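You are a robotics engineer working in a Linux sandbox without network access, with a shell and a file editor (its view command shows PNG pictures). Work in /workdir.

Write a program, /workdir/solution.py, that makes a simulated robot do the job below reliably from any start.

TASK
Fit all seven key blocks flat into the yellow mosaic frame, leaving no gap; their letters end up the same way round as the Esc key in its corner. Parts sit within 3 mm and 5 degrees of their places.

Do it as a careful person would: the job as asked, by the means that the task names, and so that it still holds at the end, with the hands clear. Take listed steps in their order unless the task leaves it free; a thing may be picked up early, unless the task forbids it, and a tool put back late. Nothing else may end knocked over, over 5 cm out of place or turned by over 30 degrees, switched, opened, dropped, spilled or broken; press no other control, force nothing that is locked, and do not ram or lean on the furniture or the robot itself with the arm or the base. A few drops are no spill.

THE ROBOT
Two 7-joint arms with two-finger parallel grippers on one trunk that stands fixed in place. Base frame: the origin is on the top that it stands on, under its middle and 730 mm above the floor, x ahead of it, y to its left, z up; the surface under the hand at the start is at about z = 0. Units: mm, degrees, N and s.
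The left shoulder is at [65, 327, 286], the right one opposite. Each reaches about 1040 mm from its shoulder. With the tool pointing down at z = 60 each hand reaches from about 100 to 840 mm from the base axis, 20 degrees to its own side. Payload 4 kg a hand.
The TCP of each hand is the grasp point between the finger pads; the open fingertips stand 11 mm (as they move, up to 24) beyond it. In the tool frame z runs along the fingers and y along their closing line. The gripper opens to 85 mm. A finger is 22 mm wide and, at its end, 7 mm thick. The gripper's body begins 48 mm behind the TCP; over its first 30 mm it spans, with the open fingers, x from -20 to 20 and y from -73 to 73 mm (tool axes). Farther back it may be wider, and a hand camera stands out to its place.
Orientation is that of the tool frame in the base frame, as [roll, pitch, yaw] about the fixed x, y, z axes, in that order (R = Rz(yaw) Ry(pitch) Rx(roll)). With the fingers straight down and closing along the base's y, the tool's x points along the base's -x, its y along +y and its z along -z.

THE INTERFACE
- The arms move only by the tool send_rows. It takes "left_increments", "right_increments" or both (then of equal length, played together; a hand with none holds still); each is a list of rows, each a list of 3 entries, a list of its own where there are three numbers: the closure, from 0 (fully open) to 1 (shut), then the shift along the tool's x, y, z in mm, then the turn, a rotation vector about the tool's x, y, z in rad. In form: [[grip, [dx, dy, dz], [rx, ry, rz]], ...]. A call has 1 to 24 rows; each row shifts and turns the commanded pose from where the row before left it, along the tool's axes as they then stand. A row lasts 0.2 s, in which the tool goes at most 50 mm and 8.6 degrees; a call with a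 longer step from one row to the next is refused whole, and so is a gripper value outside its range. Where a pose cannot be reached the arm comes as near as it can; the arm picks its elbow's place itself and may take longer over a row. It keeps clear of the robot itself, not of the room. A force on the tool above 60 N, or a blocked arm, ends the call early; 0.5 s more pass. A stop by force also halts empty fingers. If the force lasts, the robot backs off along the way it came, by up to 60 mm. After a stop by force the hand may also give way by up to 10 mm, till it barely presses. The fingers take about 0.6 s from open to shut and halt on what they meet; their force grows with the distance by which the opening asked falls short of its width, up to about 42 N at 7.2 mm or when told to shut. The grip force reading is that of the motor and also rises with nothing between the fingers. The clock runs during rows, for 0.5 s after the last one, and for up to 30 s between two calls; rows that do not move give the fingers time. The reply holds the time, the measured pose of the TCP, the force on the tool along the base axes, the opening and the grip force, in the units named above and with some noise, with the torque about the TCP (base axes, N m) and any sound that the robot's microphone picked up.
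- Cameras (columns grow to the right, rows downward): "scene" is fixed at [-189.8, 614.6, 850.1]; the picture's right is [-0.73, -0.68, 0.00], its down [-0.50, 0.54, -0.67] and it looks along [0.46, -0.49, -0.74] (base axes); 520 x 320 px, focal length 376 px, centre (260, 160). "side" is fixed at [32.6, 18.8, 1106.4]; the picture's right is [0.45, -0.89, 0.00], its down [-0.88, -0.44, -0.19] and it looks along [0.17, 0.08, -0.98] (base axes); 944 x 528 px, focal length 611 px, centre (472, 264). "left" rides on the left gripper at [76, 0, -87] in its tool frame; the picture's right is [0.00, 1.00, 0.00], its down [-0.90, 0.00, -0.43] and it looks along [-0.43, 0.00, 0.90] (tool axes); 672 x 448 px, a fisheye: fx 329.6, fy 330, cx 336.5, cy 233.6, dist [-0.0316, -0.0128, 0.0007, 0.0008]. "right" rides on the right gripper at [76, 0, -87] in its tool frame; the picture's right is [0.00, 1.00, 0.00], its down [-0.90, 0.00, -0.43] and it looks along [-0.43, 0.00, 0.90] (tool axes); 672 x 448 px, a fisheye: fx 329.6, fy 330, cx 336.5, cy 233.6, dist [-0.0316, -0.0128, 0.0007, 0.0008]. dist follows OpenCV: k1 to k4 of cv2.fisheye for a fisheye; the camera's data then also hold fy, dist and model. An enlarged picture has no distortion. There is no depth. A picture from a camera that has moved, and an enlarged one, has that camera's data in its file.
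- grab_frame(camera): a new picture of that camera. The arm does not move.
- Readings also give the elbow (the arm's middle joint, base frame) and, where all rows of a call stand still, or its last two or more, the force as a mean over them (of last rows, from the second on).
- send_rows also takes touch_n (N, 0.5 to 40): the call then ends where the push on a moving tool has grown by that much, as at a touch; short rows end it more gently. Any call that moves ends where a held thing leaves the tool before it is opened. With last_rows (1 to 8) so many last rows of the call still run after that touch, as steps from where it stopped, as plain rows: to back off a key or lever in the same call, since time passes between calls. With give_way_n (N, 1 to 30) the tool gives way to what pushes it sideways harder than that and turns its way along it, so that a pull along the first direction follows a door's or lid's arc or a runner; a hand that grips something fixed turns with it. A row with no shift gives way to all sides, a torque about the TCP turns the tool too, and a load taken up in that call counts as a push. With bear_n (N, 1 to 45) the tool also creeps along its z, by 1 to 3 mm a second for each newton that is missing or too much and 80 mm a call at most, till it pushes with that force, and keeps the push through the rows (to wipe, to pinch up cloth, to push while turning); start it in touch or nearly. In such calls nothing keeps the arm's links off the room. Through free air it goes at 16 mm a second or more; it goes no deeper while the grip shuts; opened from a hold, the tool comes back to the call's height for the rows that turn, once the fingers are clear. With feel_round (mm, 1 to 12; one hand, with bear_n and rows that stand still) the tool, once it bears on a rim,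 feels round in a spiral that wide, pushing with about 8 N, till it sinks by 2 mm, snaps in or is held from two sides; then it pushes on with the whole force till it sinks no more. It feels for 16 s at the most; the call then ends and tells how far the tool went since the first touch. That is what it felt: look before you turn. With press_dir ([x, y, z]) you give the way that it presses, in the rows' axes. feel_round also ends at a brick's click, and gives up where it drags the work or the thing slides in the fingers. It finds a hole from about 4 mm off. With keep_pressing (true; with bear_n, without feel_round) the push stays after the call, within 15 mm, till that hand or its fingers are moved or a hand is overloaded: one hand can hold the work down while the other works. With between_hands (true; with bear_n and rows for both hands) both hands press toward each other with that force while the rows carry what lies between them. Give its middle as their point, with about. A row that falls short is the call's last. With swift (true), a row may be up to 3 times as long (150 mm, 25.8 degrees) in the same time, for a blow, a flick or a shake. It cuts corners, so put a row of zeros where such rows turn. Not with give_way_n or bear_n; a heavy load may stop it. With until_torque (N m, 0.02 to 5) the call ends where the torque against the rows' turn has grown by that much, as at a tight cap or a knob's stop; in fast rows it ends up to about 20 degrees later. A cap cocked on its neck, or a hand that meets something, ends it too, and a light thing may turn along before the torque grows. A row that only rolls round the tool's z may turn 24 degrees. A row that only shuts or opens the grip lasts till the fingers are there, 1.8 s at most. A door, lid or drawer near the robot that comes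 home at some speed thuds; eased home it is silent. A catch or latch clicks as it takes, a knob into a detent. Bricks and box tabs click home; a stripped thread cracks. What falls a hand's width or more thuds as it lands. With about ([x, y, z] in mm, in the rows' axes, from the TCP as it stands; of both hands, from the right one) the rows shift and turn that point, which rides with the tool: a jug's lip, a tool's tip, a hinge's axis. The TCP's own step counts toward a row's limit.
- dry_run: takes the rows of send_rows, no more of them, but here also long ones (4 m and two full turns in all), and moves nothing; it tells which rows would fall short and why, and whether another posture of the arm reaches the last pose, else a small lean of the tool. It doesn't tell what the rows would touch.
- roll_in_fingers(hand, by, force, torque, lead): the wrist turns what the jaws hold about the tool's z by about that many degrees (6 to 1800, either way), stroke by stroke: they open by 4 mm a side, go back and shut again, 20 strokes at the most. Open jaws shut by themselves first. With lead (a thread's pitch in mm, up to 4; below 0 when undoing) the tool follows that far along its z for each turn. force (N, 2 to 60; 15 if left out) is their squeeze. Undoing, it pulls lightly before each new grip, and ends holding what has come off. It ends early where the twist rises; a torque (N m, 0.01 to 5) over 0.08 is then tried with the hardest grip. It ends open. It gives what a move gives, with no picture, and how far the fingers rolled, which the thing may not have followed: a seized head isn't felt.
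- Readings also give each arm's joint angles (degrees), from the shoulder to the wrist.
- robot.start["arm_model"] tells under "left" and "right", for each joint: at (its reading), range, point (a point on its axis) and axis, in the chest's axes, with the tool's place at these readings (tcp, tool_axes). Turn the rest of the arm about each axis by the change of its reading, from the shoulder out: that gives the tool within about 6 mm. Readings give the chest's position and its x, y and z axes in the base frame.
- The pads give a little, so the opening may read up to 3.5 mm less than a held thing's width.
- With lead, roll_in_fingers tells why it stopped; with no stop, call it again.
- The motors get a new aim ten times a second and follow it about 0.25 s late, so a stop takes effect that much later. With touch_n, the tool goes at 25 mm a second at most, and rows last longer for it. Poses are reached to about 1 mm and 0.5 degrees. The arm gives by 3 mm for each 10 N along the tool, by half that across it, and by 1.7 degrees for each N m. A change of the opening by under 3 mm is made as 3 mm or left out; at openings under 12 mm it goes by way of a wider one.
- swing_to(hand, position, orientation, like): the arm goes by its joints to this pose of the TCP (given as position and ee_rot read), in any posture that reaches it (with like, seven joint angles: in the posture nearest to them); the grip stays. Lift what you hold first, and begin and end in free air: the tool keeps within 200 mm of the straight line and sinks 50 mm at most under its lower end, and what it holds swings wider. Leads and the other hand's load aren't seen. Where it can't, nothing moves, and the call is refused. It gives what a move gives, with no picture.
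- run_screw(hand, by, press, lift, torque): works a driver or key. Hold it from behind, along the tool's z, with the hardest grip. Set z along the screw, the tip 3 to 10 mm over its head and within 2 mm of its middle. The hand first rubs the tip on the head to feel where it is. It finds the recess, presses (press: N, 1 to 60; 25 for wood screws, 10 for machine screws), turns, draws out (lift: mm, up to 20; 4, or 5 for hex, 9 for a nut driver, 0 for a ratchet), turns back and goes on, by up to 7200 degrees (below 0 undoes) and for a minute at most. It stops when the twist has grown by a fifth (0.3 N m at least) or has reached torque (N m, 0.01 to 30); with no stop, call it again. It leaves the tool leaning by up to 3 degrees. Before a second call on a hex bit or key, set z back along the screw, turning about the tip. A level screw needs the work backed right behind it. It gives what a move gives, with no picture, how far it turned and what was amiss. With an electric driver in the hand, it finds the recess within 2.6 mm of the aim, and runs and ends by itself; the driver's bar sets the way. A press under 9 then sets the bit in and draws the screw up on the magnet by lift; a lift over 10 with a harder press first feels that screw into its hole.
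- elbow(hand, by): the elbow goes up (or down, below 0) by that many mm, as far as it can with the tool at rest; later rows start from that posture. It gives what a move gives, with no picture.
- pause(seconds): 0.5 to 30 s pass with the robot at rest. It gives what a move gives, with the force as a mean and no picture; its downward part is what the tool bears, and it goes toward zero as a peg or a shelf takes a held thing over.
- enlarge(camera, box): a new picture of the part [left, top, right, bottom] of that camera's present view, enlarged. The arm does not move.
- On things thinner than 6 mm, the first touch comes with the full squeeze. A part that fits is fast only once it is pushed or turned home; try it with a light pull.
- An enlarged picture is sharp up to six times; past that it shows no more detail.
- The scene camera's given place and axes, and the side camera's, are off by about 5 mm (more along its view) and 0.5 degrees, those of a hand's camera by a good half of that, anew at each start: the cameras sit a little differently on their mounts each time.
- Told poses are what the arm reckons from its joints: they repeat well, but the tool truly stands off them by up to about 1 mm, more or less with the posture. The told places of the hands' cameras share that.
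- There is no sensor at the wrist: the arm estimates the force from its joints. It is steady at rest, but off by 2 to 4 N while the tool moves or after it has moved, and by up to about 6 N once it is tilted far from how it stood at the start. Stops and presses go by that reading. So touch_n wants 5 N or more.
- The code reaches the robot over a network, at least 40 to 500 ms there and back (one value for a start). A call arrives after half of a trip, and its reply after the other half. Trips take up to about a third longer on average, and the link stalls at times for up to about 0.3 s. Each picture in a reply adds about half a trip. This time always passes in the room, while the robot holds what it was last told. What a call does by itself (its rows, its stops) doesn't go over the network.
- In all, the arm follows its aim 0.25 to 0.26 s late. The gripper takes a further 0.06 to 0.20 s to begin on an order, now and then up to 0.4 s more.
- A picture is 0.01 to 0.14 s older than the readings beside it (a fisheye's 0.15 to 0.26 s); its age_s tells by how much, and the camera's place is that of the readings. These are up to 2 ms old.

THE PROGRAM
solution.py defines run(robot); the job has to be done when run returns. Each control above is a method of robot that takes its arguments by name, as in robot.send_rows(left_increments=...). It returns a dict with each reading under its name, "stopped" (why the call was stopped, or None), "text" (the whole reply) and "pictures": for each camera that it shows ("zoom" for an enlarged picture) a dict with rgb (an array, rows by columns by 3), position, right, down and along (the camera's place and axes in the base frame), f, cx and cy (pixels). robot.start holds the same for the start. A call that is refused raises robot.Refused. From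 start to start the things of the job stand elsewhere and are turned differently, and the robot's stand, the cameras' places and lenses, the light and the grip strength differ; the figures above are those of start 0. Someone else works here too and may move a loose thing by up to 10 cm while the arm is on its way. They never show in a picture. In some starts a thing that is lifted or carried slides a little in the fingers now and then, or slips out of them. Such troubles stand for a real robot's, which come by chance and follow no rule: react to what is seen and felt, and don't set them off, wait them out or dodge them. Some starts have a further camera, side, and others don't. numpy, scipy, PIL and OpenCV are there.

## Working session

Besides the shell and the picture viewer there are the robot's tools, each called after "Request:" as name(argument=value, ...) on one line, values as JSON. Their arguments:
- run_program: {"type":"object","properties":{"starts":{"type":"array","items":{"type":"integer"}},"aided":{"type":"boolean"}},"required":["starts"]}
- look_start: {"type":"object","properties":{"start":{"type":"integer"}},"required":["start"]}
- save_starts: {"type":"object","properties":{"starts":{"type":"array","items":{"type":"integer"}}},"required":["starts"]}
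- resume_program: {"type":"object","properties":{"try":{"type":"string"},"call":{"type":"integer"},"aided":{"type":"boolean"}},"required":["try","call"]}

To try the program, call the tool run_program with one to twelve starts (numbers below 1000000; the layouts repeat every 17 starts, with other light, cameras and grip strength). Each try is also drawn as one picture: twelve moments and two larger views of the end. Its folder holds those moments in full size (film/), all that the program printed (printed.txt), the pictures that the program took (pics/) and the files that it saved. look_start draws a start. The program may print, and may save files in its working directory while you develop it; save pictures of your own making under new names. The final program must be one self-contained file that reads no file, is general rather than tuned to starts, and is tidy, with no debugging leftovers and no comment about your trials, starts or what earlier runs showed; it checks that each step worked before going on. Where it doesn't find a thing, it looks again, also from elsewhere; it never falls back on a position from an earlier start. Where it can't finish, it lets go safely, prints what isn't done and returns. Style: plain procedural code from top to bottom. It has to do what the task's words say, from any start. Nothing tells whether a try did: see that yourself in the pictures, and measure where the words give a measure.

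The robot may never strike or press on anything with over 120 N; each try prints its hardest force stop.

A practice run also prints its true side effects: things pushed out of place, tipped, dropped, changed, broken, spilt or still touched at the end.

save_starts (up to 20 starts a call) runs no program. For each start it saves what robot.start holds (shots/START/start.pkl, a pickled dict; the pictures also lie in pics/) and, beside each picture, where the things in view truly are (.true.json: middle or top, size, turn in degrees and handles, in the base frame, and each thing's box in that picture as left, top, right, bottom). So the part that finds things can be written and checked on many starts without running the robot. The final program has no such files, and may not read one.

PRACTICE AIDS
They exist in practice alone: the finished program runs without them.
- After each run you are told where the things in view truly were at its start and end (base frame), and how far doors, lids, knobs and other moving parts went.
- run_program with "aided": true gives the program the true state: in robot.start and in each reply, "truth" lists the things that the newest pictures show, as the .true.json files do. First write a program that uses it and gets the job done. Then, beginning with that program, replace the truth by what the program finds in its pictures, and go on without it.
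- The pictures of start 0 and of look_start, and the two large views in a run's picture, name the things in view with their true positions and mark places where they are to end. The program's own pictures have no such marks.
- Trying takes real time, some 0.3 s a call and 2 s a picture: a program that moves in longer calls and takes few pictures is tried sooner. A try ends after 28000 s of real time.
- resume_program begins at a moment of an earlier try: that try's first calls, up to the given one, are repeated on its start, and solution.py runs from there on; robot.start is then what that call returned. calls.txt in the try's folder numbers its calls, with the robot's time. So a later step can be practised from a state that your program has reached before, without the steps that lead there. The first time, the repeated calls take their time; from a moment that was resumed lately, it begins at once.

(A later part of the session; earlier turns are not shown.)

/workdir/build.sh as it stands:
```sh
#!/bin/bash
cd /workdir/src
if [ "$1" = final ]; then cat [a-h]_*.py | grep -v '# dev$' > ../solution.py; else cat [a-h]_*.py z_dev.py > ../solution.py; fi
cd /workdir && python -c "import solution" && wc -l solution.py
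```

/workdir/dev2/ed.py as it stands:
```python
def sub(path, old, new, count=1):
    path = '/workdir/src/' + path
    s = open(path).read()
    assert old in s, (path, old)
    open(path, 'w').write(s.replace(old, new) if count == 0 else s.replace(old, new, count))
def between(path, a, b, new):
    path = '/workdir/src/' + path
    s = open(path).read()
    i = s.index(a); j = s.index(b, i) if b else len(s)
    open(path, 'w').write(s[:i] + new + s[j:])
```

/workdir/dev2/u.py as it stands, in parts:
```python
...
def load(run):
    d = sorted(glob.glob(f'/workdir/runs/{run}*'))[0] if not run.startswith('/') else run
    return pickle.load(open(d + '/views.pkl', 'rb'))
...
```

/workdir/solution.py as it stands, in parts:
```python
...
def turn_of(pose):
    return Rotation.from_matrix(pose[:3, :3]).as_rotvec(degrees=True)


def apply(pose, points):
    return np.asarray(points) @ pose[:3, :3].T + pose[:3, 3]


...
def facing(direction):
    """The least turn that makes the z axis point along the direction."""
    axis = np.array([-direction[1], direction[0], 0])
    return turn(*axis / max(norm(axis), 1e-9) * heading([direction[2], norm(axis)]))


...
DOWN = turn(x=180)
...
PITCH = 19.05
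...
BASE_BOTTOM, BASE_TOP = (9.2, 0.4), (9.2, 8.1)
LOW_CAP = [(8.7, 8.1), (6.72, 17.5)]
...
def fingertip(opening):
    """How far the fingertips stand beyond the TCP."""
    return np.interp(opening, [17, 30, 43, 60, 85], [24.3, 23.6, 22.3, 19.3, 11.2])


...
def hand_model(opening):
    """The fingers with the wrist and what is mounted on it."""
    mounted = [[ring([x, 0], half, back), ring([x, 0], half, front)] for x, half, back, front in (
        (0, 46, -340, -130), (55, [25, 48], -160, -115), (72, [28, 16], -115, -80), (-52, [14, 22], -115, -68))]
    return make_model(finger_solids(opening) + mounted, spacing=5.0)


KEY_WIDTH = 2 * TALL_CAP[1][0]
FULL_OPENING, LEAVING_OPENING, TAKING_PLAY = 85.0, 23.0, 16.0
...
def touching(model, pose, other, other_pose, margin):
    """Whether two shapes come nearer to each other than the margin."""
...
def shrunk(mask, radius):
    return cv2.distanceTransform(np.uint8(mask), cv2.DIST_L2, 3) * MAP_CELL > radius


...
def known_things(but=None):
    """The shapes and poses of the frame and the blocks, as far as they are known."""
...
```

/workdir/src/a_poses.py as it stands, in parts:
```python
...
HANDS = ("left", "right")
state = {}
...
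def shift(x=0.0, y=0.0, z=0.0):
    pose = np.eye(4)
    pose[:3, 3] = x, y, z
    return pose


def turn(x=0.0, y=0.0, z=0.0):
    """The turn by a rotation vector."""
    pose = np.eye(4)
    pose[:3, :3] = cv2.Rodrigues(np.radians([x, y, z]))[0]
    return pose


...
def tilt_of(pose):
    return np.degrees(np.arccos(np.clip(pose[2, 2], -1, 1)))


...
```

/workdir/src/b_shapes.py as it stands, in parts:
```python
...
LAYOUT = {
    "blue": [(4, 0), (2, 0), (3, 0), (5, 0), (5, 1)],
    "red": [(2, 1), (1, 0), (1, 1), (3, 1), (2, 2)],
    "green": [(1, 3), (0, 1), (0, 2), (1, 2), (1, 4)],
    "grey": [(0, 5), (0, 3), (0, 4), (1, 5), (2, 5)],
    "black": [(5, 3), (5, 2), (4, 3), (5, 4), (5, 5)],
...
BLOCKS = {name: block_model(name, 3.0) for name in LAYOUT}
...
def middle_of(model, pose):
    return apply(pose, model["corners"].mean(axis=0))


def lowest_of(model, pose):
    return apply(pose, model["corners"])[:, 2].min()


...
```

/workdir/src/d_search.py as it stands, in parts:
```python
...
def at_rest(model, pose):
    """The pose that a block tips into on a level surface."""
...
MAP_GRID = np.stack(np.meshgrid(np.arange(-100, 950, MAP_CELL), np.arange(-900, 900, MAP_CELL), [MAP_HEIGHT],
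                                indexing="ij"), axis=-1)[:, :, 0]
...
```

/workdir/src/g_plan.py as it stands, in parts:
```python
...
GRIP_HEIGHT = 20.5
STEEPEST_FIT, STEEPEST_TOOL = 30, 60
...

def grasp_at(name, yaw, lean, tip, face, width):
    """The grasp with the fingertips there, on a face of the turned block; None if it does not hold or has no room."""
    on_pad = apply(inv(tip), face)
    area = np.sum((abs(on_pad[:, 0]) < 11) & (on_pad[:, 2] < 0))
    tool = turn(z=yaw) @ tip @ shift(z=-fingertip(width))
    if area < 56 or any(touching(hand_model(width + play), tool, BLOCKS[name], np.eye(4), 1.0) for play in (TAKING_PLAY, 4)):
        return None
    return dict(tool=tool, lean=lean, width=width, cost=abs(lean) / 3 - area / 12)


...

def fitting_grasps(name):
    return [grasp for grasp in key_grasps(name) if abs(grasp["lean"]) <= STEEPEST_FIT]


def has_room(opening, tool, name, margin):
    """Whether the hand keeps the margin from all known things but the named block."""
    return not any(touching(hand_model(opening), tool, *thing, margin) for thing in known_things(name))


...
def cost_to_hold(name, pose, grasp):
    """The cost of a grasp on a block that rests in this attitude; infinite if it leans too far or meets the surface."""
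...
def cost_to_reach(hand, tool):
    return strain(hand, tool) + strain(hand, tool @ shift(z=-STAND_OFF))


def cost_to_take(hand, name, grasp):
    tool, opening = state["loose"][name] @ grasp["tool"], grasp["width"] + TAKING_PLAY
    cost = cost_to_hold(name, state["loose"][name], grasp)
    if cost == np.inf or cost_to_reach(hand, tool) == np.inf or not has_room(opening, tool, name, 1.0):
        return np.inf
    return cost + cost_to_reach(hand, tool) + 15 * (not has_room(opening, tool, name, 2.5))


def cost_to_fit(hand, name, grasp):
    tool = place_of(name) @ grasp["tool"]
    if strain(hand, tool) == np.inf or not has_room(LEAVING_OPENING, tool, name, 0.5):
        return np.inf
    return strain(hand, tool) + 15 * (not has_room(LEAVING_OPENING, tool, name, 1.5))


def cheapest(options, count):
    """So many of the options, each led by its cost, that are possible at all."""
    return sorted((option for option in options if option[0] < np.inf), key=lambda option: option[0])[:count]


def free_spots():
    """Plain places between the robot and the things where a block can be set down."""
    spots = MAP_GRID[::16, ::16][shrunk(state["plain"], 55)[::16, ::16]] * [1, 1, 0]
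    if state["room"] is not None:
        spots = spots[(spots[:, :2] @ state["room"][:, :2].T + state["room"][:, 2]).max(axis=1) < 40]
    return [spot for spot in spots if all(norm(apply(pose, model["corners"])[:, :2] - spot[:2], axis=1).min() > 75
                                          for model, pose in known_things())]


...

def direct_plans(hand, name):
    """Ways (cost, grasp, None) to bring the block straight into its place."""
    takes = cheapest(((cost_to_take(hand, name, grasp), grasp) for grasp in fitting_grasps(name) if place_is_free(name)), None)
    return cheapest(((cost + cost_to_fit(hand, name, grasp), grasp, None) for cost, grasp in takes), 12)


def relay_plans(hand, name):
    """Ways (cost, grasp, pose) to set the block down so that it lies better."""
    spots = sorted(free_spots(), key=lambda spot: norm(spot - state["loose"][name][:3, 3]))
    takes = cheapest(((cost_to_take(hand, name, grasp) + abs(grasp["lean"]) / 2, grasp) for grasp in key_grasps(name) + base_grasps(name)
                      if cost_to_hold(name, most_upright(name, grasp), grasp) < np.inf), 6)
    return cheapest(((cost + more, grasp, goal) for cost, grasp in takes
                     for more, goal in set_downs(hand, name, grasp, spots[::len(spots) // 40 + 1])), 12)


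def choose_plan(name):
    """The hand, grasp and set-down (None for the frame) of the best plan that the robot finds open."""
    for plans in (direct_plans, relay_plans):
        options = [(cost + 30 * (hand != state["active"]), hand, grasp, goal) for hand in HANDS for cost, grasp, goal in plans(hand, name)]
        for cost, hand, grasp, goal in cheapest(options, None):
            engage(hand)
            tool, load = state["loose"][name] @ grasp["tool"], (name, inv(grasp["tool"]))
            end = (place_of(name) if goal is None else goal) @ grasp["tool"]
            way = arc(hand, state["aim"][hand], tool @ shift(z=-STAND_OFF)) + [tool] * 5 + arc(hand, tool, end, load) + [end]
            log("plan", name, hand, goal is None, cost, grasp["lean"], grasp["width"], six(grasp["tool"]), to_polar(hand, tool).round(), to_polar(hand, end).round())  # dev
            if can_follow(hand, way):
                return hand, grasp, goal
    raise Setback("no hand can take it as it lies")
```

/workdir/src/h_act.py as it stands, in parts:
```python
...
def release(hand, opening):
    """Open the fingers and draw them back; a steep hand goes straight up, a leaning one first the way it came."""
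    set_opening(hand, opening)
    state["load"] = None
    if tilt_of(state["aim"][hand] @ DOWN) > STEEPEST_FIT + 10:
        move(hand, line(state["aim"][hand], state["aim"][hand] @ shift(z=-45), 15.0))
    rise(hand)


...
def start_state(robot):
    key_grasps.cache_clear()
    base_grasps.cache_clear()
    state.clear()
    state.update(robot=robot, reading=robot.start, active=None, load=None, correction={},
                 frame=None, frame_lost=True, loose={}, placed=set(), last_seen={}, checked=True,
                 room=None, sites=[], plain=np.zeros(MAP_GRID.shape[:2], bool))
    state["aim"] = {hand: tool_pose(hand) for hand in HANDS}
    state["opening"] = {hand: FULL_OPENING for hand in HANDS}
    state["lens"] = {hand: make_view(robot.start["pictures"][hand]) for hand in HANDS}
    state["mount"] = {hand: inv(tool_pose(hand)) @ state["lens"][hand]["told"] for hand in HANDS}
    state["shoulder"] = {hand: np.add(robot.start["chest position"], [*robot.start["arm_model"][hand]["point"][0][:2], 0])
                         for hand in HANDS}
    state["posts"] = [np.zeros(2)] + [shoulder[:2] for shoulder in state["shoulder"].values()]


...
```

```bash
cd /workdir/dev2; ./sum.sh 012 | cut -c1-260; cat > t_relay.py <<'E'
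from u import *
import time
run='012_start16'
recs=load(run)
rec=[r for r in recs if 'look_at' in r['tag']][8]
state.update(pickle.loads(pickle.dumps(rec['state'])))
state['plain']=np.unpackbits(np.load(glob.glob('/workdir/runs/'+run+'*')[0]+'/plain.npy'))[:MAP_GRID[...,0].size].reshape(MAP_GRID.shape[:2]).astype(bool)
print(state['placed'], list(state['loose']), state['frame'][:3,3], len(free_spots()))
rng=np.random.default_rng(0)
for name in LAYOUT:
    m=BLOCKS[name]
    rests={}
    for k in range(200):
        p=np.eye(4); p[:3,:3]=Rotation.random(random_state=k).as_matrix()
        r=at_rest(m,p); key=tuple(np.round(r[2,:3],1))
        rests.setdefault(key,[r,0])[1]+=1
    print(name)
    saved=pickle.dumps((state['loose'],state['placed']))
    for key,(r,n) in sorted(rests.items(), key=lambda e:-e[1][1]):
        if tilt_of(r)<5: continue
        state['loose'],state['placed']=pickle.loads(saved); state['placed'].discard(name)
        pose=shift(330,20)@turn(z=rng.uniform(0,360))@shift(*-middle_of(m,r)[:2],-lowest_of(m,r))@r
        chain=[]; t=time.time()
        for step in range(5):
            state['loose'][name]=pose
            d=cheapest(((c,h,g,goal) for h in HANDS for c,g,goal in direct_plans(h,name)),1)
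            if d: chain.append('fit'); break
            d=cheapest(((c,h,g,goal) for h in HANDS for c,g,goal in relay_plans(h,name)),1)
            if not d: chain.append('STUCK'); break
            pose=at_rest(m,d[0][3]); chain.append('%s lean %d w %d -> %.0f (%.0f)'%(d[0][1][0],d[0][2]['lean'],d[0][2]['width'],tilt_of(d[0][3]),tilt_of(pose)))
        print('  ',np.array(key),'n',n,'tilt %.0f'%tilt_of(r),chain,'%.1fs'%(time.time()-t),flush=True)
    state['loose'],state['placed']=pickle.loads(saved)
E
timeout 550 python t_relay.py
```

```text
== /workdir/runs/012_start16
 found bla:0.73 blu:0.70 gre:0.68 red:0.69 gre:0.70 cre:0.61 ora:0.69 blu:0.77 red:0.75 gre:0.73 gre:0.77 gre:0.70 gre:0.69 bla:0.76 ora:0.80 cre:0.73
 stereo 0.62 0.59 0.64 0.65 0.64 0.64 0.63 0.56 | last 0.71 0.75 0.78 0.63 0.69 0.75 0.70 0.70 | held 0.72 0.74 0.72 0.75 0.75 0.66 0.78
 lowest -0.11 9.80 10.30 -0.74 -0.87 1.32 8.01 10.09
 frame min 0.63  check min 0.62 gap max 1.64
 touch -0.2 -0.8 0.1 -0.3 0.1 0.9 -0.4
   173.6 held green 0.72 [-1.02  1.97  3.79  0.09 -8.71  0.64] -3.74
   199.9 plan grey left False -21.76 20 15.80 [ -0.     8.31  47.44 116.4  116.4  -20.53] [ 34. 416.  49.   3.   3. 143.] [-48. 513.  47. -15.  13.  48.]
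   220.3   > l 24  [468. 219. 114.] err [125.22 232.02   6.26] q [  2  35 -11  98   0  55 -93] F [1.3, 0.8, -0.9] w 0.00 stopped in row 15 (left hand): the held thing left the tool; the commanded pose is now the measured one
   220.3 SETBACK move_block (grey) stopped in row 15 (left hand): the held thing left the tool; the commanded pose is now the measured one
   246.1 held grey 0.75 [-0.78  1.3   2.    0.03 -3.25 -0.29] -1.91
   387.9 real 424.39 cpu 67.99
== /workdir/runs/012_start17
 found bla:0.72 cre:0.53 ora:0.75 gre:0.70 red:0.66 blu:0.72 gre:0.73 blu:0.76 red:0.71 gre:0.75 red:0.67 gre:0.74 bla:0.75 ora:0.72 cre:0.59
 stereo 0.72 0.70 0.63 0.69 0.68 0.72 0.72 0.50 | last 0.78 0.75 0.69 0.71 0.70 0.69 0.54 | held 0.72 0.75 0.72 0.68 0.76 0.67 0.59
 lowest 9.14 8.87 8.88 11.12 8.74 8.59 8.84 8.20
 frame min 0.49  check min 0.60 gap max 1.73
 touch 1.0 -0.4 -0.7 0.5 -0.4 0.8 2.0
   93.4 held blue 0.72 [ 2.95 -0.79 -1.   -0.    0.53 -0.11] 1.16
   407.3 held cream 0.59 [ 2.5   0.03 -1.33 -0.04  3.31 -0.47] 1.63
   432.4 real 463.72 cpu 72.77
== /workdir/runs/012_start2
 found cre:0.63 bla:0.76 ora:0.62 gre:0.68 red:0.72 gre:0.71 Non:0.42 blu:0.73 blu:0.74 blu:0.71 red:0.79 gre:0.69 gre:0.73 bla:0.77 bla:0.69 ora:0.76 cre:0.57
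 stereo 0.68 0.74 0.67 0.70 0.65 0.59 0.63 0.66 0.58 | last 0.65 0.72 0.74 0.70 0.72 0.67 0.68 0.69 0.60 | held 0.73 0.70 0.72 0.62 0.70 0.69 0.70
 lowest -0.77 9.08 -0.56 9.03 9.36 -1.33 -0.06 0.04 0.53
 frame min 0.46  check min 0.64 gap max 1.93
 touch 0.1 -0.6 0.5 -0.6 0.4 1.2 1.1
   87.3 plan blue right False 50.72 -90 18.40 [ 19.05 -37.27  11.5  -69.28 -69.28 -69.28] [ 28. 478.  46.   1.   3.  -9.] [  81.  482.   33.  -37.   47. -141.]
   309.2 plan black left False -36.52 10 15.80 [   0.     -4.22   46.51 -122.05  122.05   10.68] [ 17. 443.  50.  -3.   9. 103.] [-18. 475.  46.  -3.  10.  18.]
   461.9 real 525.28 cpu 111.23
== /workdir/runs/012_start8
 found bla:0.69 cre:0.58 ora:0.63 blu:0.67 gre:0.59 red:0.72 gre:0.73 blu:0.65 blu:0.75 red:0.75 gre:0.75 gre:0.74 bla:0.73 ora:0.74 cre:0.65
 stereo 0.55 0.59 0.73 0.64 0.66 0.68 0.73 0.48 | last 0.64 0.54 0.77 0.75 0.75 0.70 0.70 0.65 | held 0.64 0.67 0.80 0.65 0.80 0.68 0.61
 lowest -0.26 7.16 0.59 10.35 0.35 8.79 9.59 8.68
 frame min 0.62  check min 0.58 gap max 1.57
 touch -0.3 0.1 0.3 1.0 -0.4 0.5 -0.7
   85.7 plan blue left False 61.64 -90 15.80 [ -0.   -24.3   32.5  -69.28 -69.28 -69.28] [-32. 404.  33.  -2.  -2. 120.] [-80. 498.  45.  56.  21. 110.]
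   441.1 real 493.00 cpu 102.55
{'red', 'blue', 'green'} ['black', 'cream', 'orange', 'grey'] [301.01 189.79   0.  ] 6
blue
   [-0.  -1.  -0.1] n 42 tilt 93 ['l lean -75 w 18 -> 15 (0)', 'fit'] 7.2s
   [ 0.3  0.8 -0.6] n 34 tilt 127 ['STUCK'] 0.7s
   [ 0.3  0.9 -0.3] n 28 tilt 108 ['r lean -90 w 15 -> 30 (0)', 'fit'] 2.9s
   [-0.6 -0.  -0.8] n 20 tilt 141 ['r lean -120 w 18 -> 60 (0)', 'fit'] 4.7s
   [ 0.4  0.  -0.9] n 8 tilt 158 ['r lean -135 w 18 -> 75 (0)', 'fit'] 5.8s
   [ 0. -0. -1.] n 5 tilt 180 ['r lean 120 w 37 -> 60 (0)', 'fit'] 5.6s
   [-0. -1. -0.] n 2 tilt 90 ['l lean -75 w 18 -> 15 (0)', 'fit'] 8.0s
red
   [ 0.5  0.5 -0.6] n 27 tilt 130 ['r lean -105 w 18 -> 45 (0)', 'fit'] 6.8s
   [ 0.6 -0.  -0.8] n 25 tilt 141 ['l lean -90 w 18 -> 30 (0)', 'fit'] 8.1s
   [-0.4 -0.8 -0.5] n 23 tilt 117 ['STUCK'] 2.0s
   [ 0.   0.6 -0.8] n 21 tilt 141 ['l lean -90 w 18 -> 30 (0)', 'fit'] 7.2s
   [-0.6  0.  -0.8] n 16 tilt 141 ['STUCK'] 1.8s
   [-0.5  0.5 -0.6] n 12 tilt 130 ['l lean -90 w 18 -> 30 (0)', 'fit'] 9.8s
   [ 0.  0. -1.] n 4 tilt 180 ['STUCK'] 2.3s
   [-0.  -0.6 -0.8] n 4 tilt 141 ['l lean -90 w 18 -> 30 (0)', 'fit'] 9.1s
green
   [-1.   0.  -0.1] n 50 tilt 93 ['r lean -75 w 37 -> 15 (0)', 'fit'] 9.7s
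   [ 0.8  0.4 -0.3] n 25 tilt 109 ['STUCK'] 0.3s
   [ 0.  -0.4 -0.9] n 23 tilt 158 ['r lean 105 w 18 -> 45 (0)', 'fit'] 7.2s
   [ 0.6  0.  -0.8] n 19 tilt 141 ['r lean -105 w 56 -> 45 (0)', 'fit'] 9.7s
   [ 0.8  0.4 -0.5] n 17 tilt 117 ['r lean -120 w 56 -> 60 (0)', 'fit'] 5.9s
   [-0.5 -0.5 -0.6] n 6 tilt 130 ['l lean 90 w 18 -> 30 (0)', 'fit'] 5.0s
grey
   [-0.4 -0.4 -0.9] n 66 tilt 150 ['l lean -120 w 56 -> 60 (0)', 'fit'] 6.6s
   [ 0.   1.  -0.1] n 35 tilt 93 ['r lean -75 w 18 -> 15 (0)', 'fit'] 8.0s
   [ 1.   0.  -0.1] n 33 tilt 93 ['r lean -75 w 18 -> 15 (0)', 'fit'] 8.5s
   [-0.  1. -0.] n 1 tilt 90 ['r lean -75 w 18 -> 15 (0)', 'fit'] 9.0s
black
   [-1.   0.  -0.1] n 51 tilt 93 ['r lean -75 w 18 -> 15 (0)', 'fit'] 6.3s
   [ 0.6  0.3 -0.7] n 35 tilt 137 ['STUCK'] 0.8s
   [ 0.6  0.  -0.8] n 27 tilt 141 ['STUCK'] 1.2s
   [-0.   0.4 -0.9] n 20 tilt 158 ['r lean 120 w 37 -> 60 (0)', 'fit'] 4.2s
   [ 0.  0. -1.] n 3 tilt 180 ['STUCK'] 1.6s
   [-0.  -0.6 -0.8] n 2 tilt 141 ['r lean -90 w 18 -> 30 (0)', 'fit'] 7.8s
   [-1. -0. -0.] n 1 tilt 90 ['r lean -75 w 18 -> 15 (0)', 'fit'] 6.1s
orange
   [ 0.  -1.  -0.1] n 32 tilt 93 ['r lean -75 w 37 -> 15 (0)', 'fit'] 4.2s
   [ 0.   0.6 -0.8] n 29 tilt 141 ['r lean -105 w 56 -> 45 (0)', 'fit'] 7.0s
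   [-0.6  0.  -0.8] n 29 tilt 141 ['r lean -120 w 37 -> 60 (0)', 'fit'] 8.0s
   [ 0.5  0.5 -0.6] n 21 tilt 130 ['l lean -120 w 56 -> 60 (0)', 'fit'] 2.4s
   [-0.   1.  -0.3] n 12 tilt 105 ['r lean -75 w 15 -> 15 (0)', 'fit'] 6.2s
   [ 0.6 -0.  -0.8] n 10 tilt 141 ['r lean -105 w 37 -> 45 (0)', 'fit'] 6.2s
   [-0.  0. -1.] n 2 tilt 180 ['r lean 120 w 18 -> 60 (0)', 'fit'] 3.3s
cream
   [ 0.7 -0.7 -0.1] n 38 tilt 95 ['STUCK'] 0.5s
   [-0.   0.6 -0.8] n 35 tilt 141 ['r lean -90 w 18 -> 30 (0)', 'fit'] 4.0s
   [-0.6 -0.  -0.8] n 28 tilt 141 ['l lean -90 w 18 -> 30 (0)', 'fit'] 3.6s
   [-0.5  0.5 -0.6] n 23 tilt 130 ['l lean -90 w 18 -> 30 (0)', 'fit'] 2.8s
   [ 0.6  0.  -0.8] n 7 tilt 141 ['l lean -90 w 37 -> 30 (0)', 'fit'] 5.4s
   [ 0.  0. -1.] n 3 tilt 180 ['STUCK'] 0.7s
   [ 0.7 -0.7 -0. ] n 3 tilt 90 ['STUCK'] 0.2s
   [-0.  -0.6 -0.8] n 2 tilt 141 ['STUCK'] 0.5s
```

```bash
cd /workdir; cp solution.py dev2/sol_012.py; cp -r src dev2/src_012; python - <<'E'
import sys; sys.path.insert(0,'dev2')
from ed import *
between('g_plan.py','def grasp_at(','def fitting_grasps','''def grasp_at(name, tip, face, width):
    """The grasp with the fingertips at that pose on the block; None if it has too little of the face or no room."""
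    on_pad = apply(inv(tip), face)
    area = np.sum((abs(on_pad[:, 0]) < 11) & (on_pad[:, 2] < 0))
    tool, lean = tip @ shift(z=-fingertip(width)), round(tilt_of(tip @ DOWN))
    if area < 56 or any(touching(hand_model(width + play), tool, BLOCKS[name], np.eye(4), 1.0) for play in (TAKING_PLAY, 4)):
        return None
    return dict(tool=tool, lean=lean, width=width, cost=lean / 3 - area / 12)


def face_points(half, low, high):
    """A point for each square millimetre of an upright face."""
    return np.array([[x, 0, z] for x in np.arange(-half, half + 1) for z in np.arange(low, high + 1)])


@functools.cache
def key_grasps(name):
    """Ways to hold the block by its tall key; those count as better that leave more of it in the camera's sight."""
    grasps = []
    for yaw, lean, offset in itertools.product((0, 90, 180, 270), (0, 10, -10, 20, -20, 30, -30, 60, -60, 75, -75, 90, -90),
                                               (0, 3.5, -3.5, 6, -6)):
        tip = shift(offset, 0, GRIP_HEIGHT + 12 * abs(np.sin(np.radians(lean)))) @ turn(y=lean) @ DOWN
        grasp = grasp_at(name, turn(z=yaw) @ tip, apply(turn(z=yaw), face_points(7.5, 16, 30)), KEY_WIDTH)
        if grasp:
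            grasp["cost"] += abs(offset) - 8 * min(2, np.sum(BLOCKS[name]["keys"] @ turn(z=yaw)[:2, 0] > 1))
            grasps.append(grasp)
    return grasps


@functools.cache
def turning_grasps(name):
    """Ways to hold a block that lies over: across a row of its base, or by a low key's top and underside."""
    keys, grasps = BLOCKS[name]["keys"], []
    for yaw in (0, 90, 180, 270):
        cells = np.round(keys @ turn(z=yaw)[:2, :2] / PITCH)
        for row, lean, offset, depth in itertools.product(np.unique(cells[:, 0]), range(-165, 166, 15), (0, 7, -7), (1, 6)):
            span = cells[cells[:, 0] == row, 1] * PITCH
            middle, width = turn(z=yaw) @ shift(row * PITCH, span.mean()), np.ptp(span) + 2 * BASE_TOP[0]
            if abs(lean) > STEEPEST_FIT and width + TAKING_PLAY < FULL_OPENING:
                tip = middle @ shift(z=4.5) @ turn(y=lean) @ DOWN @ shift(offset, 0, depth)
                grasps.append(grasp_at(name, tip, apply(middle, face_points(8.5, 1, 8)), width))
    width = LOW_CAP[-1][1] - BASE_BOTTOM[1]
    for key, yaw, side in itertools.product(keys[1:], range(0, 360, 15), (90, -90)):
        middle = shift(*key, BASE_BOTTOM[1] + width / 2) @ turn(z=yaw) @ turn(x=side)
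        grasps.append(grasp_at(name, middle @ shift(z=4), apply(middle, face_points(5, -5, 4)), width))
    return [grasp for grasp in grasps if grasp]


''')
sub('g_plan.py','if abs(grasp["lean"]) <= STEEPEST_FIT]','if grasp["lean"] <= STEEPEST_FIT]')
between('g_plan.py','def free_spots','def direct_plans','''def free_spots(name):
    """Plain places between the robot and the things where the block can be set down, the nearest first."""
    spots = MAP_GRID[::12, ::12][shrunk(state["plain"], 50)[::12, ::12]] * [1, 1, 0]
    if state["room"] is not None:
        spots = spots[(spots[:, :2] @ state["room"][:, :2].T + state["room"][:, 2]).max(axis=1) < 40]
    here = middle_of(BLOCKS[name], state["loose"][name]) * [1, 1, 0]
    spots = sorted([*spots, here], key=lambda spot: norm(spot - here))
    return [spot for spot in spots if all(norm(apply(pose, model["corners"])[:, :2] - spot[:2], axis=1).min() > 70
                                          for model, pose in known_things(name))]


def most_upright(name, grasp):
    """The block on the table at the origin, as nearly upright as it can be held with this grasp; or None."""
    axis = turn_of(facing(-grasp["tool"][:3, 2])) / max(grasp["lean"], 1)
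    for tool_tilt in range(STEEPEST_TOOL, 20, -10):
        pose = turn(*-axis * max(0, grasp["lean"] - tool_tilt))
        if cost_to_hold(name, pose, grasp) < np.inf:
            return shift(*-middle_of(BLOCKS[name], pose)[:2], -lowest_of(BLOCKS[name], pose)) @ pose
    return None


def next_grasps(name, rest):
    """The best ways (cost, hand, grasp) to go on with a block that rests in this attitude."""
    if tilt_of(rest) < 5:
        return [option for hand in HANDS for option in cheapest(
            ((grasp["cost"] + cost_to_fit(hand, name, grasp), hand, grasp) for grasp in fitting_grasps(name)), 3)]
    options = [(tilt_of(rest) + cost_to_hold(name, rest, grasp), grasp) for grasp in key_grasps(name) + turning_grasps(name)]
    return [(cost, hand, grasp) for cost, grasp in cheapest(options, 3) for hand in HANDS]


def set_downs(hand, name, grasp, spots):
    """Poses (with their costs) to set the block down in, so that it can be taken on from there."""
    held = most_upright(name, grasp)
    if held is None:
        return []
    rest = at_rest(BLOCKS[name], held)
    onward, options = next_grasps(name, rest), []
    for spot, yaw in itertools.product(spots if onward else [], range(0, 360, 30)):
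        site = shift(*spot) @ turn(z=yaw)
        cost = cost_to_reach(hand, site @ held @ grasp["tool"]) + norm(spot - state["loose"][name][:3, 3]) / 50
        if cost < np.inf:
            cost += min(more + 5 * (other != hand) + cost_to_reach(other, site @ rest @ after["tool"]) for more, other, after in onward)
            options.append((cost + tilt_of(held) / 3, site @ held))
    return cheapest((option for option in cheapest(options, 30)
                     if has_room(grasp["width"] + TAKING_PLAY, shift(z=-5) @ option[1] @ grasp["tool"], name, 10)), 3)


''')
between('g_plan.py','def relay_plans','def choose_plan','''def relay_plans(hand, name):
    """Ways (cost, grasp, pose) to set the block down so that it lies better."""
    spots, plans = free_spots(name), []
    takes = [(cost_to_take(hand, name, grasp) + grasp["lean"] / 2, grasp) for grasp in key_grasps(name) + turning_grasps(name)]
    for cost, grasp in cheapest(takes, 30):
        if len(plans) < 12:
            plans += [(cost + more, grasp, goal) for more, goal in set_downs(hand, name, grasp, spots[::len(spots) // 20 + 1])]
    return plans


''')
sub('h_act.py','base_grasps.cache_clear()','turning_grasps.cache_clear()')
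sub('h_act.py','> STEEPEST_FIT + 10:','> STEEPEST_FIT + 5:')
E
./build.sh; cd dev2; sed -i 's/len(free_spots())/len(free_spots("grey"))/' t_relay.py; timeout 570 python t_relay.py
```

```text
1459 solution.py
{'blue', 'red', 'green'} ['black', 'cream', 'orange', 'grey'] [301.01 189.79   0.  ] 24
blue
   [-0.  -1.  -0.1] n 42 tilt 93 ['r lean 75 w 18 -> 35 (0)', 'fit'] 7.1s
   [ 0.3  0.8 -0.6] n 34 tilt 127 ['STUCK'] 0.6s
   [ 0.3  0.9 -0.3] n 28 tilt 108 ['r lean 90 w 15 -> 30 (0)', 'fit'] 3.5s
   [-0.6 -0.  -0.8] n 20 tilt 141 ['r lean 120 w 18 -> 60 (0)', 'fit'] 8.4s
   [ 0.4  0.  -0.9] n 8 tilt 158 ['r lean 135 w 18 -> 75 (0)', 'fit'] 7.1s
   [ 0. -0. -1.] n 5 tilt 180 ['r lean 120 w 37 -> 60 (0)', 'fit'] 9.8s
   [-0. -1. -0.] n 2 tilt 90 ['l lean 45 w 18 -> 15 (0)', 'fit'] 5.2s
red
   [ 0.5  0.5 -0.6] n 27 tilt 130 ['r lean 90 w 17 -> 30 (0)', 'fit'] 8.4s
   [ 0.6 -0.  -0.8] n 25 tilt 141 ['l lean 90 w 37 -> 40 (0)', 'fit'] 6.5s
   [-0.4 -0.8 -0.5] n 23 tilt 117 ['r lean 90 w 17 -> 30 (0)', 'fit'] 6.8s
   [ 0.   0.6 -0.8] n 21 tilt 141 ['l lean 90 w 56 -> 40 (0)', 'fit'] 9.0s
   [-0.6  0.  -0.8] n 16 tilt 141 ['r lean 165 w 18 -> 135 (141)', 'l lean 90 w 56 -> 40 (0)', 'fit'] 18.3s
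   [-0.5  0.5 -0.6] n 12 tilt 130 ['l lean 90 w 18 -> 30 (0)', 'fit'] 6.4s
   [ 0.  0. -1.] n 4 tilt 180 ['l lean 150 w 18 -> 90 (117)', 'l lean 60 w 18 -> 20 (0)', 'fit'] 18.4s
   [-0.  -0.6 -0.8] n 4 tilt 141 ['l lean 90 w 56 -> 40 (0)', 'fit'] 10.7s
green
   [-1.   0.  -0.1] n 50 tilt 93 ['l lean 75 w 37 -> 25 (0)', 'fit'] 7.4s
   [ 0.8  0.4 -0.3] n 25 tilt 109 ['l lean 90 w 17 -> 50 (0)', 'fit'] 6.4s
   [ 0.  -0.4 -0.9] n 23 tilt 158 ['r lean 105 w 18 -> 45 (0)', 'fit'] 7.0s
   [ 0.6  0.  -0.8] n 19 tilt 141 ['l lean 90 w 56 -> 40 (0)', 'fit'] 6.4s
   [ 0.8  0.4 -0.5] n 17 tilt 117 ['l lean 105 w 56 -> 45 (0)', 'fit'] 4.9s
   [-0.5 -0.5 -0.6] n 6 tilt 130 ['r lean 90 w 17 -> 30 (0)', 'fit'] 6.7s
grey
   [-0.4 -0.4 -0.9] n 66 tilt 150 ['l lean 120 w 56 -> 60 (0)', 'fit'] 7.1s
   [ 0.   1.  -0.1] n 35 tilt 93 ['r lean 60 w 18 -> 20 (0)', 'fit'] 7.7s
   [ 1.   0.  -0.1] n 33 tilt 93 ['r lean 60 w 18 -> 10 (0)', 'fit'] 8.0s
   [-0.  1. -0.] n 1 tilt 90 ['r lean 60 w 18 -> 10 (0)', 'fit'] 6.8s
black
   [-1.   0.  -0.1] n 51 tilt 93 ['l lean 45 w 18 -> 15 (0)', 'fit'] 8.1s
   [ 0.6  0.3 -0.7] n 35 tilt 137 ['r lean 90 w 17 -> 30 (0)', 'fit'] 4.3s
   [ 0.6  0.  -0.8] n 27 tilt 141 ['l lean 150 w 18 -> 120 (158)', 'l lean 105 w 37 -> 45 (0)', 'fit'] 13.2s
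   [-0.   0.4 -0.9] n 20 tilt 158 ['r lean 120 w 37 -> 60 (0)', 'fit'] 10.8s
   [ 0.  0. -1.] n 3 tilt 180 ['l lean 165 w 18 -> 135 (158)', 'l lean 105 w 18 -> 45 (0)', 'fit'] 22.5s
   [-0.  -0.6 -0.8] n 2 tilt 141 ['r lean 90 w 18 -> 30 (0)', 'fit'] 9.2s
   [-1. -0. -0.] n 1 tilt 90 ['l lean 45 w 18 -> 15 (0)', 'fit'] 8.1s
orange
   [ 0.  -1.  -0.1] n 32 tilt 93 ['r lean 45 w 37 -> 15 (0)', 'fit'] 7.2s
   [ 0.   0.6 -0.8] n 29 tilt 141 ['r lean 105 w 56 -> 45 (0)', 'fit'] 4.8s
   [-0.6  0.  -0.8] n 29 tilt 141 ['l lean 120 w 37 -> 60 (0)', 'fit'] 8.4s
   [ 0.5  0.5 -0.6] n 21 tilt 130 ['l lean 120 w 56 -> 60 (0)', 'fit'] 5.9s
   [-0.   1.  -0.3] n 12 tilt 105 ['r lean 75 w 15 -> 15 (0)', 'fit'] 6.0s
   [ 0.6 -0.  -0.8] n 10 tilt 141 ['r lean 90 w 17 -> 30 (0)', 'fit'] 7.2s
   [-0.  0. -1.] n 2 tilt 180 ['r lean 120 w 18 -> 60 (0)', 'fit'] 7.3s
cream
   [ 0.7 -0.7 -0.1] n 38 tilt 95 ['l lean 90 w 17 -> 40 (0)', 'fit'] 5.9s
   [-0.   0.6 -0.8] n 35 tilt 141 ['r lean 90 w 37 -> 40 (0)', 'fit'] 6.1s
   [-0.6 -0.  -0.8] n 28 tilt 141 ['l lean 90 w 18 -> 30 (0)', 'fit'] 6.7s
   [-0.5  0.5 -0.6] n 23 tilt 130 ['l lean 90 w 18 -> 30 (0)', 'fit'] 4.1s
   [ 0.6  0.  -0.8] n 7 tilt 141 ['l lean 90 w 37 -> 30 (0)', 'fit'] 4.0s
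   [ 0.  0. -1.] n 3 tilt 180 ['l lean 135 w 37 -> 75 (95)', 'l lean 90 w 17 -> 40 (0)', 'fit'] 5.7s
   [ 0.7 -0.7 -0. ] n 3 tilt 90 ['r lean 90 w 17 -> 30 (0)', 'fit'] 4.2s
   [-0.  -0.6 -0.8] n 2 tilt 141 ['l lean 135 w 37 -> 75 (95)', 'l lean 90 w 17 -> 40 (0)', 'fit'] 6.2s
```

```bash
cd /workdir/dev2; cat > t_stuck.py <<'E'
from u import *
import time
run='012_start16'
recs=load(run)
rec=[r for r in recs if 'look_at' in r['tag']][8]
state.update(pickle.loads(pickle.dumps(rec['state'])))
state['plain']=np.unpackbits(np.load(glob.glob('/workdir/runs/'+run+'*')[0]+'/plain.npy'))[:MAP_GRID[...,0].size].reshape(MAP_GRID.shape[:2]).astype(bool)
saved=pickle.dumps((state['loose'],state['placed']))
for name in LAYOUT:
    m=BLOCKS[name]
    rests={}
    for k in range(200):
        p=np.eye(4); p[:3,:3]=Rotation.random(random_state=k).as_matrix()
        r=at_rest(m,p); key=tuple(np.round(r[2,:3],1))
        rests.setdefault(key,[r,0])[1]+=1
    print(name)
    for key,(r,n) in sorted(rests.items(), key=lambda e:-e[1][1]):
        if tilt_of(r)<5: continue
        state['loose'],state['placed']=pickle.loads(saved); state['placed'].discard(name)
        G=[g for g in key_grasps(name)+turning_grasps(name) if cost_to_hold(name,r,g)<np.inf]
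        ok=[]
        for yaw in range(0,360,30):
            pose=shift(330,20)@turn(z=yaw)@shift(*-middle_of(m,r)[:2],-lowest_of(m,r))@r
            ok.append(sum(cost_to_reach(h,pose@g['tool'])<np.inf for g in G for h in HANDS))
        print('  ',np.array(key),n,'tilt %.0f'%tilt_of(r),len(G),'min tool tilt %.0f'%min([tilt_of(r@g['tool']@DOWN) for g in G]+[999]),ok)
E
timeout 570 python t_stuck.py
```

```text
blue
   [-0.  -1.  -0.1] 42 tilt 93 90 min tool tilt 3 [np.int64(150), np.int64(115), np.int64(97), np.int64(113), np.int64(114), np.int64(104), np.int64(150), np.int64(114), np.int64(123), np.int64(115), np.int64(127), np.int64(92)]
   [ 0.3  0.8 -0.6] 34 tilt 127 4 min tool tilt 50 [0, np.int64(1), 0, np.int64(2), 2, np.int64(2), np.int64(2), np.int64(0), 0, 1, np.int64(2), 0]
   [ 0.3  0.9 -0.3] 28 tilt 108 5 min tool tilt 26 [np.int64(3), np.int64(0), np.int64(3), 2, 0, 4, np.int64(5), np.int64(4), np.int64(3), np.int64(4), np.int64(3), np.int64(4)]
   [-0.6 -0.  -0.8] 20 tilt 141 287 min tool tilt 6 [np.int64(201), np.int64(287), np.int64(260), np.int64(293), np.int64(453), np.int64(371), np.int64(240), np.int64(351), np.int64(254), np.int64(312), np.int64(435), np.int64(336)]
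   [ 0.4  0.  -0.9] 8 tilt 158 221 min tool tilt 7 [np.int64(194), np.int64(249), np.int64(298), np.int64(312), np.int64(192), np.int64(260), np.int64(224), np.int64(248), np.int64(302), np.int64(312), np.int64(194), np.int64(251)]
   [ 0. -0. -1.] 5 tilt 180 278 min tool tilt 15 [np.int64(208), np.int64(280), np.int64(253), np.int64(415), np.int64(276), np.int64(260), np.int64(224), np.int64(322), np.int64(274), np.int64(418), np.int64(259), np.int64(238)]
   [-0. -1. -0.] 2 tilt 90 90 min tool tilt 0 [np.int64(125), np.int64(127), np.int64(117), np.int64(138), np.int64(123), np.int64(109), np.int64(127), np.int64(121), np.int64(111), np.int64(144), np.int64(104), np.int64(121)]
red
   [ 0.5  0.5 -0.6] 27 tilt 130 122 min tool tilt 33 [np.int64(74), np.int64(70), np.int64(60), np.int64(55), np.int64(43), np.int64(80), np.int64(96), np.int64(61), np.int64(32), np.int64(49), np.int64(34), np.int64(79)]
   [ 0.6 -0.  -0.8] 25 tilt 141 130 min tool tilt 6 [np.int64(77), np.int64(108), np.int64(174), np.int64(151), np.int64(94), np.int64(130), np.int64(82), np.int64(140), np.int64(159), np.int64(154), np.int64(63), np.int64(82)]
   [-0.4 -0.8 -0.5] 23 tilt 117 100 min tool tilt 23 [np.int64(12), np.int64(51), np.int64(99), np.int64(94), np.int64(95), np.int64(115), np.int64(90), np.int64(90), np.int64(124), np.int64(92), np.int64(66), np.int64(38)]
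   [ 0.   0.6 -0.8] 21 tilt 141 174 min tool tilt 6 [np.int64(135), np.int64(134), np.int64(118), np.int64(154), np.int64(179), np.int64(234), np.int64(123), np.int64(158), np.int64(130), np.int64(179), np.int64(176), np.int64(220)]
   [-0.6  0.  -0.8] 16 tilt 141 118 min tool tilt 6 [np.int64(64), np.int64(61), np.int64(55), np.int64(80), np.int64(121), np.int64(94), np.int64(62), np.int64(81), np.int64(48), np.int64(80), np.int64(118), np.int64(88)]
   [-0.5  0.5 -0.6] 12 tilt 130 138 min tool tilt 33 [np.int64(42), np.int64(64), np.int64(54), np.int64(93), np.int64(73), np.int64(64), np.int64(42), np.int64(67), np.int64(68), np.int64(86), np.int64(106), np.int64(71)]
   [ 0.  0. -1.] 4 tilt 180 200 min tool tilt 15 [np.int64(250), np.int64(194), np.int64(174), np.int64(196), np.int64(194), np.int64(167), np.int64(238), np.int64(185), np.int64(163), np.int64(192), np.int64(208), np.int64(190)]
   [-0.  -0.6 -0.8] 4 tilt 141 170 min tool tilt 6 [np.int64(120), np.int64(130), np.int64(133), np.int64(246), np.int64(194), np.int64(109), np.int64(184), np.int64(119), np.int64(169), np.int64(224), np.int64(174), np.int64(99)]
green
   [-1.   0.  -0.1] 50 tilt 93 106 min tool tilt 3 [np.int64(134), np.int64(107), np.int64(136), np.int64(140), np.int64(101), np.int64(158), np.int64(132), np.int64(100), np.int64(159), np.int64(136), np.int64(108), np.int64(168)]
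   [ 0.8  0.4 -0.3] 25 tilt 109 28 min tool tilt 20 [np.int64(24), np.int64(35), np.int64(30), np.int64(26), np.int64(27), np.int64(28), np.int64(42), np.int64(42), np.int64(31), np.int64(24), np.int64(12), np.int64(20)]
   [ 0.  -0.4 -0.9] 23 tilt 158 221 min tool tilt 7 [np.int64(292), np.int64(146), np.int64(194), np.int64(137), np.int64(198), np.int64(320), np.int64(276), np.int64(177), np.int64(240), np.int64(200), np.int64(254), np.int64(318)]
   [ 0.6  0.  -0.8] 19 tilt 141 126 min tool tilt 6 [np.int64(73), np.int64(57), np.int64(91), np.int64(92), np.int64(162), np.int64(114), np.int64(57), np.int64(52), np.int64(94), np.int64(96), np.int64(129), np.int64(116)]
   [ 0.8  0.4 -0.5] 17 tilt 117 30 min tool tilt 23 [np.int64(18), np.int64(16), np.int64(10), np.int64(20), np.int64(21), np.int64(28), np.int64(32), np.int64(30), np.int64(33), np.int64(34), np.int64(38), np.int64(31)]
   [-0.5 -0.5 -0.6] 6 tilt 130 139 min tool tilt 33 [np.int64(12), np.int64(54), np.int64(83), np.int64(120), np.int64(98), np.int64(100), np.int64(37), np.int64(78), np.int64(94), np.int64(79), np.int64(28), np.int64(8)]
grey
   [-0.4 -0.4 -0.9] 66 tilt 150 128 min tool tilt 22 [np.int64(116), np.int64(108), np.int64(117), np.int64(94), np.int64(107), np.int64(117), np.int64(156), np.int64(154), np.int64(169), np.int64(180), np.int64(139), np.int64(127)]
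   [ 0.   1.  -0.1] 35 tilt 93 227 min tool tilt 3 [np.int64(228), np.int64(323), np.int64(284), np.int64(288), np.int64(364), np.int64(324), np.int64(217), np.int64(284), np.int64(278), np.int64(272), np.int64(344), np.int64(338)]
   [ 1.   0.  -0.1] 33 tilt 93 227 min tool tilt 3 [np.int64(258), np.int64(259), np.int64(346), np.int64(346), np.int64(229), np.int64(323), np.int64(280), np.int64(298), np.int64(352), np.int64(360), np.int64(223), np.int64(298)]
   [-0.  1. -0.] 1 tilt 90 230 min tool tilt 0 [np.int64(243), np.int64(386), np.int64(338), np.int64(220), np.int64(300), np.int64(294), np.int64(233), np.int64(370), np.int64(308), np.int64(224), np.int64(316), np.int64(294)]
black
   [-1.   0.  -0.1] 51 tilt 93 86 min tool tilt 3 [np.int64(126), np.int64(91), np.int64(120), np.int64(112), np.int64(88), np.int64(150), np.int64(124), np.int64(93), np.int64(132), np.int64(116), np.int64(98), np.int64(150)]
   [ 0.6  0.3 -0.7] 35 tilt 137 46 min tool tilt 38 [np.int64(13), np.int64(19), np.int64(26), np.int64(14), np.int64(11), np.int64(16), np.int64(22), np.int64(18), np.int64(7), np.int64(8), np.int64(3), np.int64(20)]
   [ 0.6  0.  -0.8] 27 tilt 141 82 min tool tilt 24 [np.int64(48), np.int64(44), np.int64(38), np.int64(0), 0, np.int64(20), np.int64(49), np.int64(52), np.int64(68), np.int64(47), np.int64(21), np.int64(41)]
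   [-0.   0.4 -0.9] 20 tilt 158 196 min tool tilt 7 [np.int64(194), np.int64(304), np.int64(154), np.int64(194), np.int64(158), np.int64(192), np.int64(195), np.int64(303), np.int64(175), np.int64(215), np.int64(191), np.int64(235)]
   [ 0.  0. -1.] 3 tilt 180 224 min tool tilt 15 [np.int64(322), np.int64(200), np.int64(188), np.int64(176), np.int64(242), np.int64(206), np.int64(320), np.int64(215), np.int64(202), np.int64(168), np.int64(240), np.int64(201)]
   [-0.  -0.6 -0.8] 2 tilt 141 253 min tool tilt 6 [np.int64(343), np.int64(200), np.int64(215), np.int64(182), np.int64(233), np.int64(239), np.int64(360), np.int64(231), np.int64(252), np.int64(188), np.int64(291), np.int64(249)]
   [-1. -0. -0.] 1 tilt 90 86 min tool tilt 0 [np.int64(97), np.int64(127), np.int64(124), np.int64(120), np.int64(132), np.int64(156), np.int64(95), np.int64(127), np.int64(124), np.int64(124), np.int64(129), np.int64(142)]
orange
   [ 0.  -1.  -0.1] 32 tilt 93 129 min tool tilt 3 [np.int64(220), np.int64(169), np.int64(159), np.int64(173), np.int64(175), np.int64(154), np.int64(221), np.int64(180), np.int64(170), np.int64(183), np.int64(188), np.int64(150)]
   [ 0.   0.6 -0.8] 29 tilt 141 94 min tool tilt 6 [np.int64(110), np.int64(138), np.int64(85), np.int64(86), np.int64(74), np.int64(106), np.int64(117), np.int64(136), np.int64(69), np.int64(92), np.int64(68), np.int64(100)]
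   [-0.6  0.  -0.8] 29 tilt 141 199 min tool tilt 6 [np.int64(229), np.int64(309), np.int64(266), np.int64(145), np.int64(208), np.int64(192), np.int64(204), np.int64(329), np.int64(277), np.int64(182), np.int64(249), np.int64(179)]
   [ 0.5  0.5 -0.6] 21 tilt 130 98 min tool tilt 33 [np.int64(51), np.int64(26), np.int64(34), np.int64(35), np.int64(50), np.int64(70), np.int64(74), np.int64(44), np.int64(51), np.int64(67), np.int64(54), np.int64(67)]
   [-0.   1.  -0.3] 12 tilt 105 110 min tool tilt 0 [np.int64(85), np.int64(124), np.int64(109), np.int64(122), np.int64(160), np.int64(152), np.int64(92), np.int64(135), np.int64(116), np.int64(134), np.int64(156), np.int64(170)]
   [ 0.6 -0.  -0.8] 10 tilt 141 201 min tool tilt 6 [np.int64(215), np.int64(204), np.int64(275), np.int64(223), np.int64(150), np.int64(150), np.int64(200), np.int64(183), np.int64(273), np.int64(230), np.int64(185), np.int64(140)]
   [-0.  0. -1.] 2 tilt 180 288 min tool tilt 15 [np.int64(278), np.int64(280), np.int64(361), np.int64(338), np.int64(240), np.int64(305), np.int64(288), np.int64(252), np.int64(336), np.int64(320), np.int64(235), np.int64(332)]
cream
   [ 0.7 -0.7 -0.1] 38 tilt 95 26 min tool tilt 5 [np.int64(36), np.int64(39), np.int64(40), np.int64(40), np.int64(28), np.int64(39), np.int64(32), np.int64(30), np.int64(44), np.int64(36), np.int64(23), np.int64(37)]
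   [-0.   0.6 -0.8] 35 tilt 141 134 min tool tilt 6 [np.int64(74), np.int64(84), np.int64(70), np.int64(108), np.int64(135), np.int64(161), np.int64(106), np.int64(131), np.int64(100), np.int64(132), np.int64(149), np.int64(164)]
   [-0.6 -0.  -0.8] 28 tilt 141 134 min tool tilt 6 [np.int64(99), np.int64(130), np.int64(83), np.int64(155), np.int64(135), np.int64(162), np.int64(82), np.int64(82), np.int64(72), np.int64(96), np.int64(133), np.int64(180)]
   [-0.5  0.5 -0.6] 23 tilt 130 100 min tool tilt 33 [np.int64(23), np.int64(62), np.int64(78), np.int64(60), np.int64(19), np.int64(46), np.int64(42), np.int64(74), np.int64(61), np.int64(48), np.int64(46), np.int64(39)]
   [ 0.6  0.  -0.8] 7 tilt 141 118 min tool tilt 6 [np.int64(60), np.int64(53), np.int64(66), np.int64(76), np.int64(107), np.int64(83), np.int64(62), np.int64(44), np.int64(107), np.int64(91), np.int64(108), np.int64(71)]
   [ 0.  0. -1.] 3 tilt 180 144 min tool tilt 15 [np.int64(142), np.int64(128), np.int64(136), np.int64(132), np.int64(104), np.int64(156), np.int64(128), np.int64(118), np.int64(162), np.int64(149), np.int64(134), np.int64(174)]
   [ 0.7 -0.7 -0. ] 3 tilt 90 30 min tool tilt 0 [np.int64(42), np.int64(28), np.int64(40), np.int64(32), np.int64(30), np.int64(53), np.int64(40), np.int64(28), np.int64(43), np.int64(32), np.int64(30), np.int64(53)]
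   [-0.  -0.6 -0.8] 2 tilt 141 118 min tool tilt 6 [np.int64(82), np.int64(66), np.int64(55), np.int64(51), np.int64(71), np.int64(134), np.int64(106), np.int64(48), np.int64(45), np.int64(46), np.int64(89), np.int64(120)]
```

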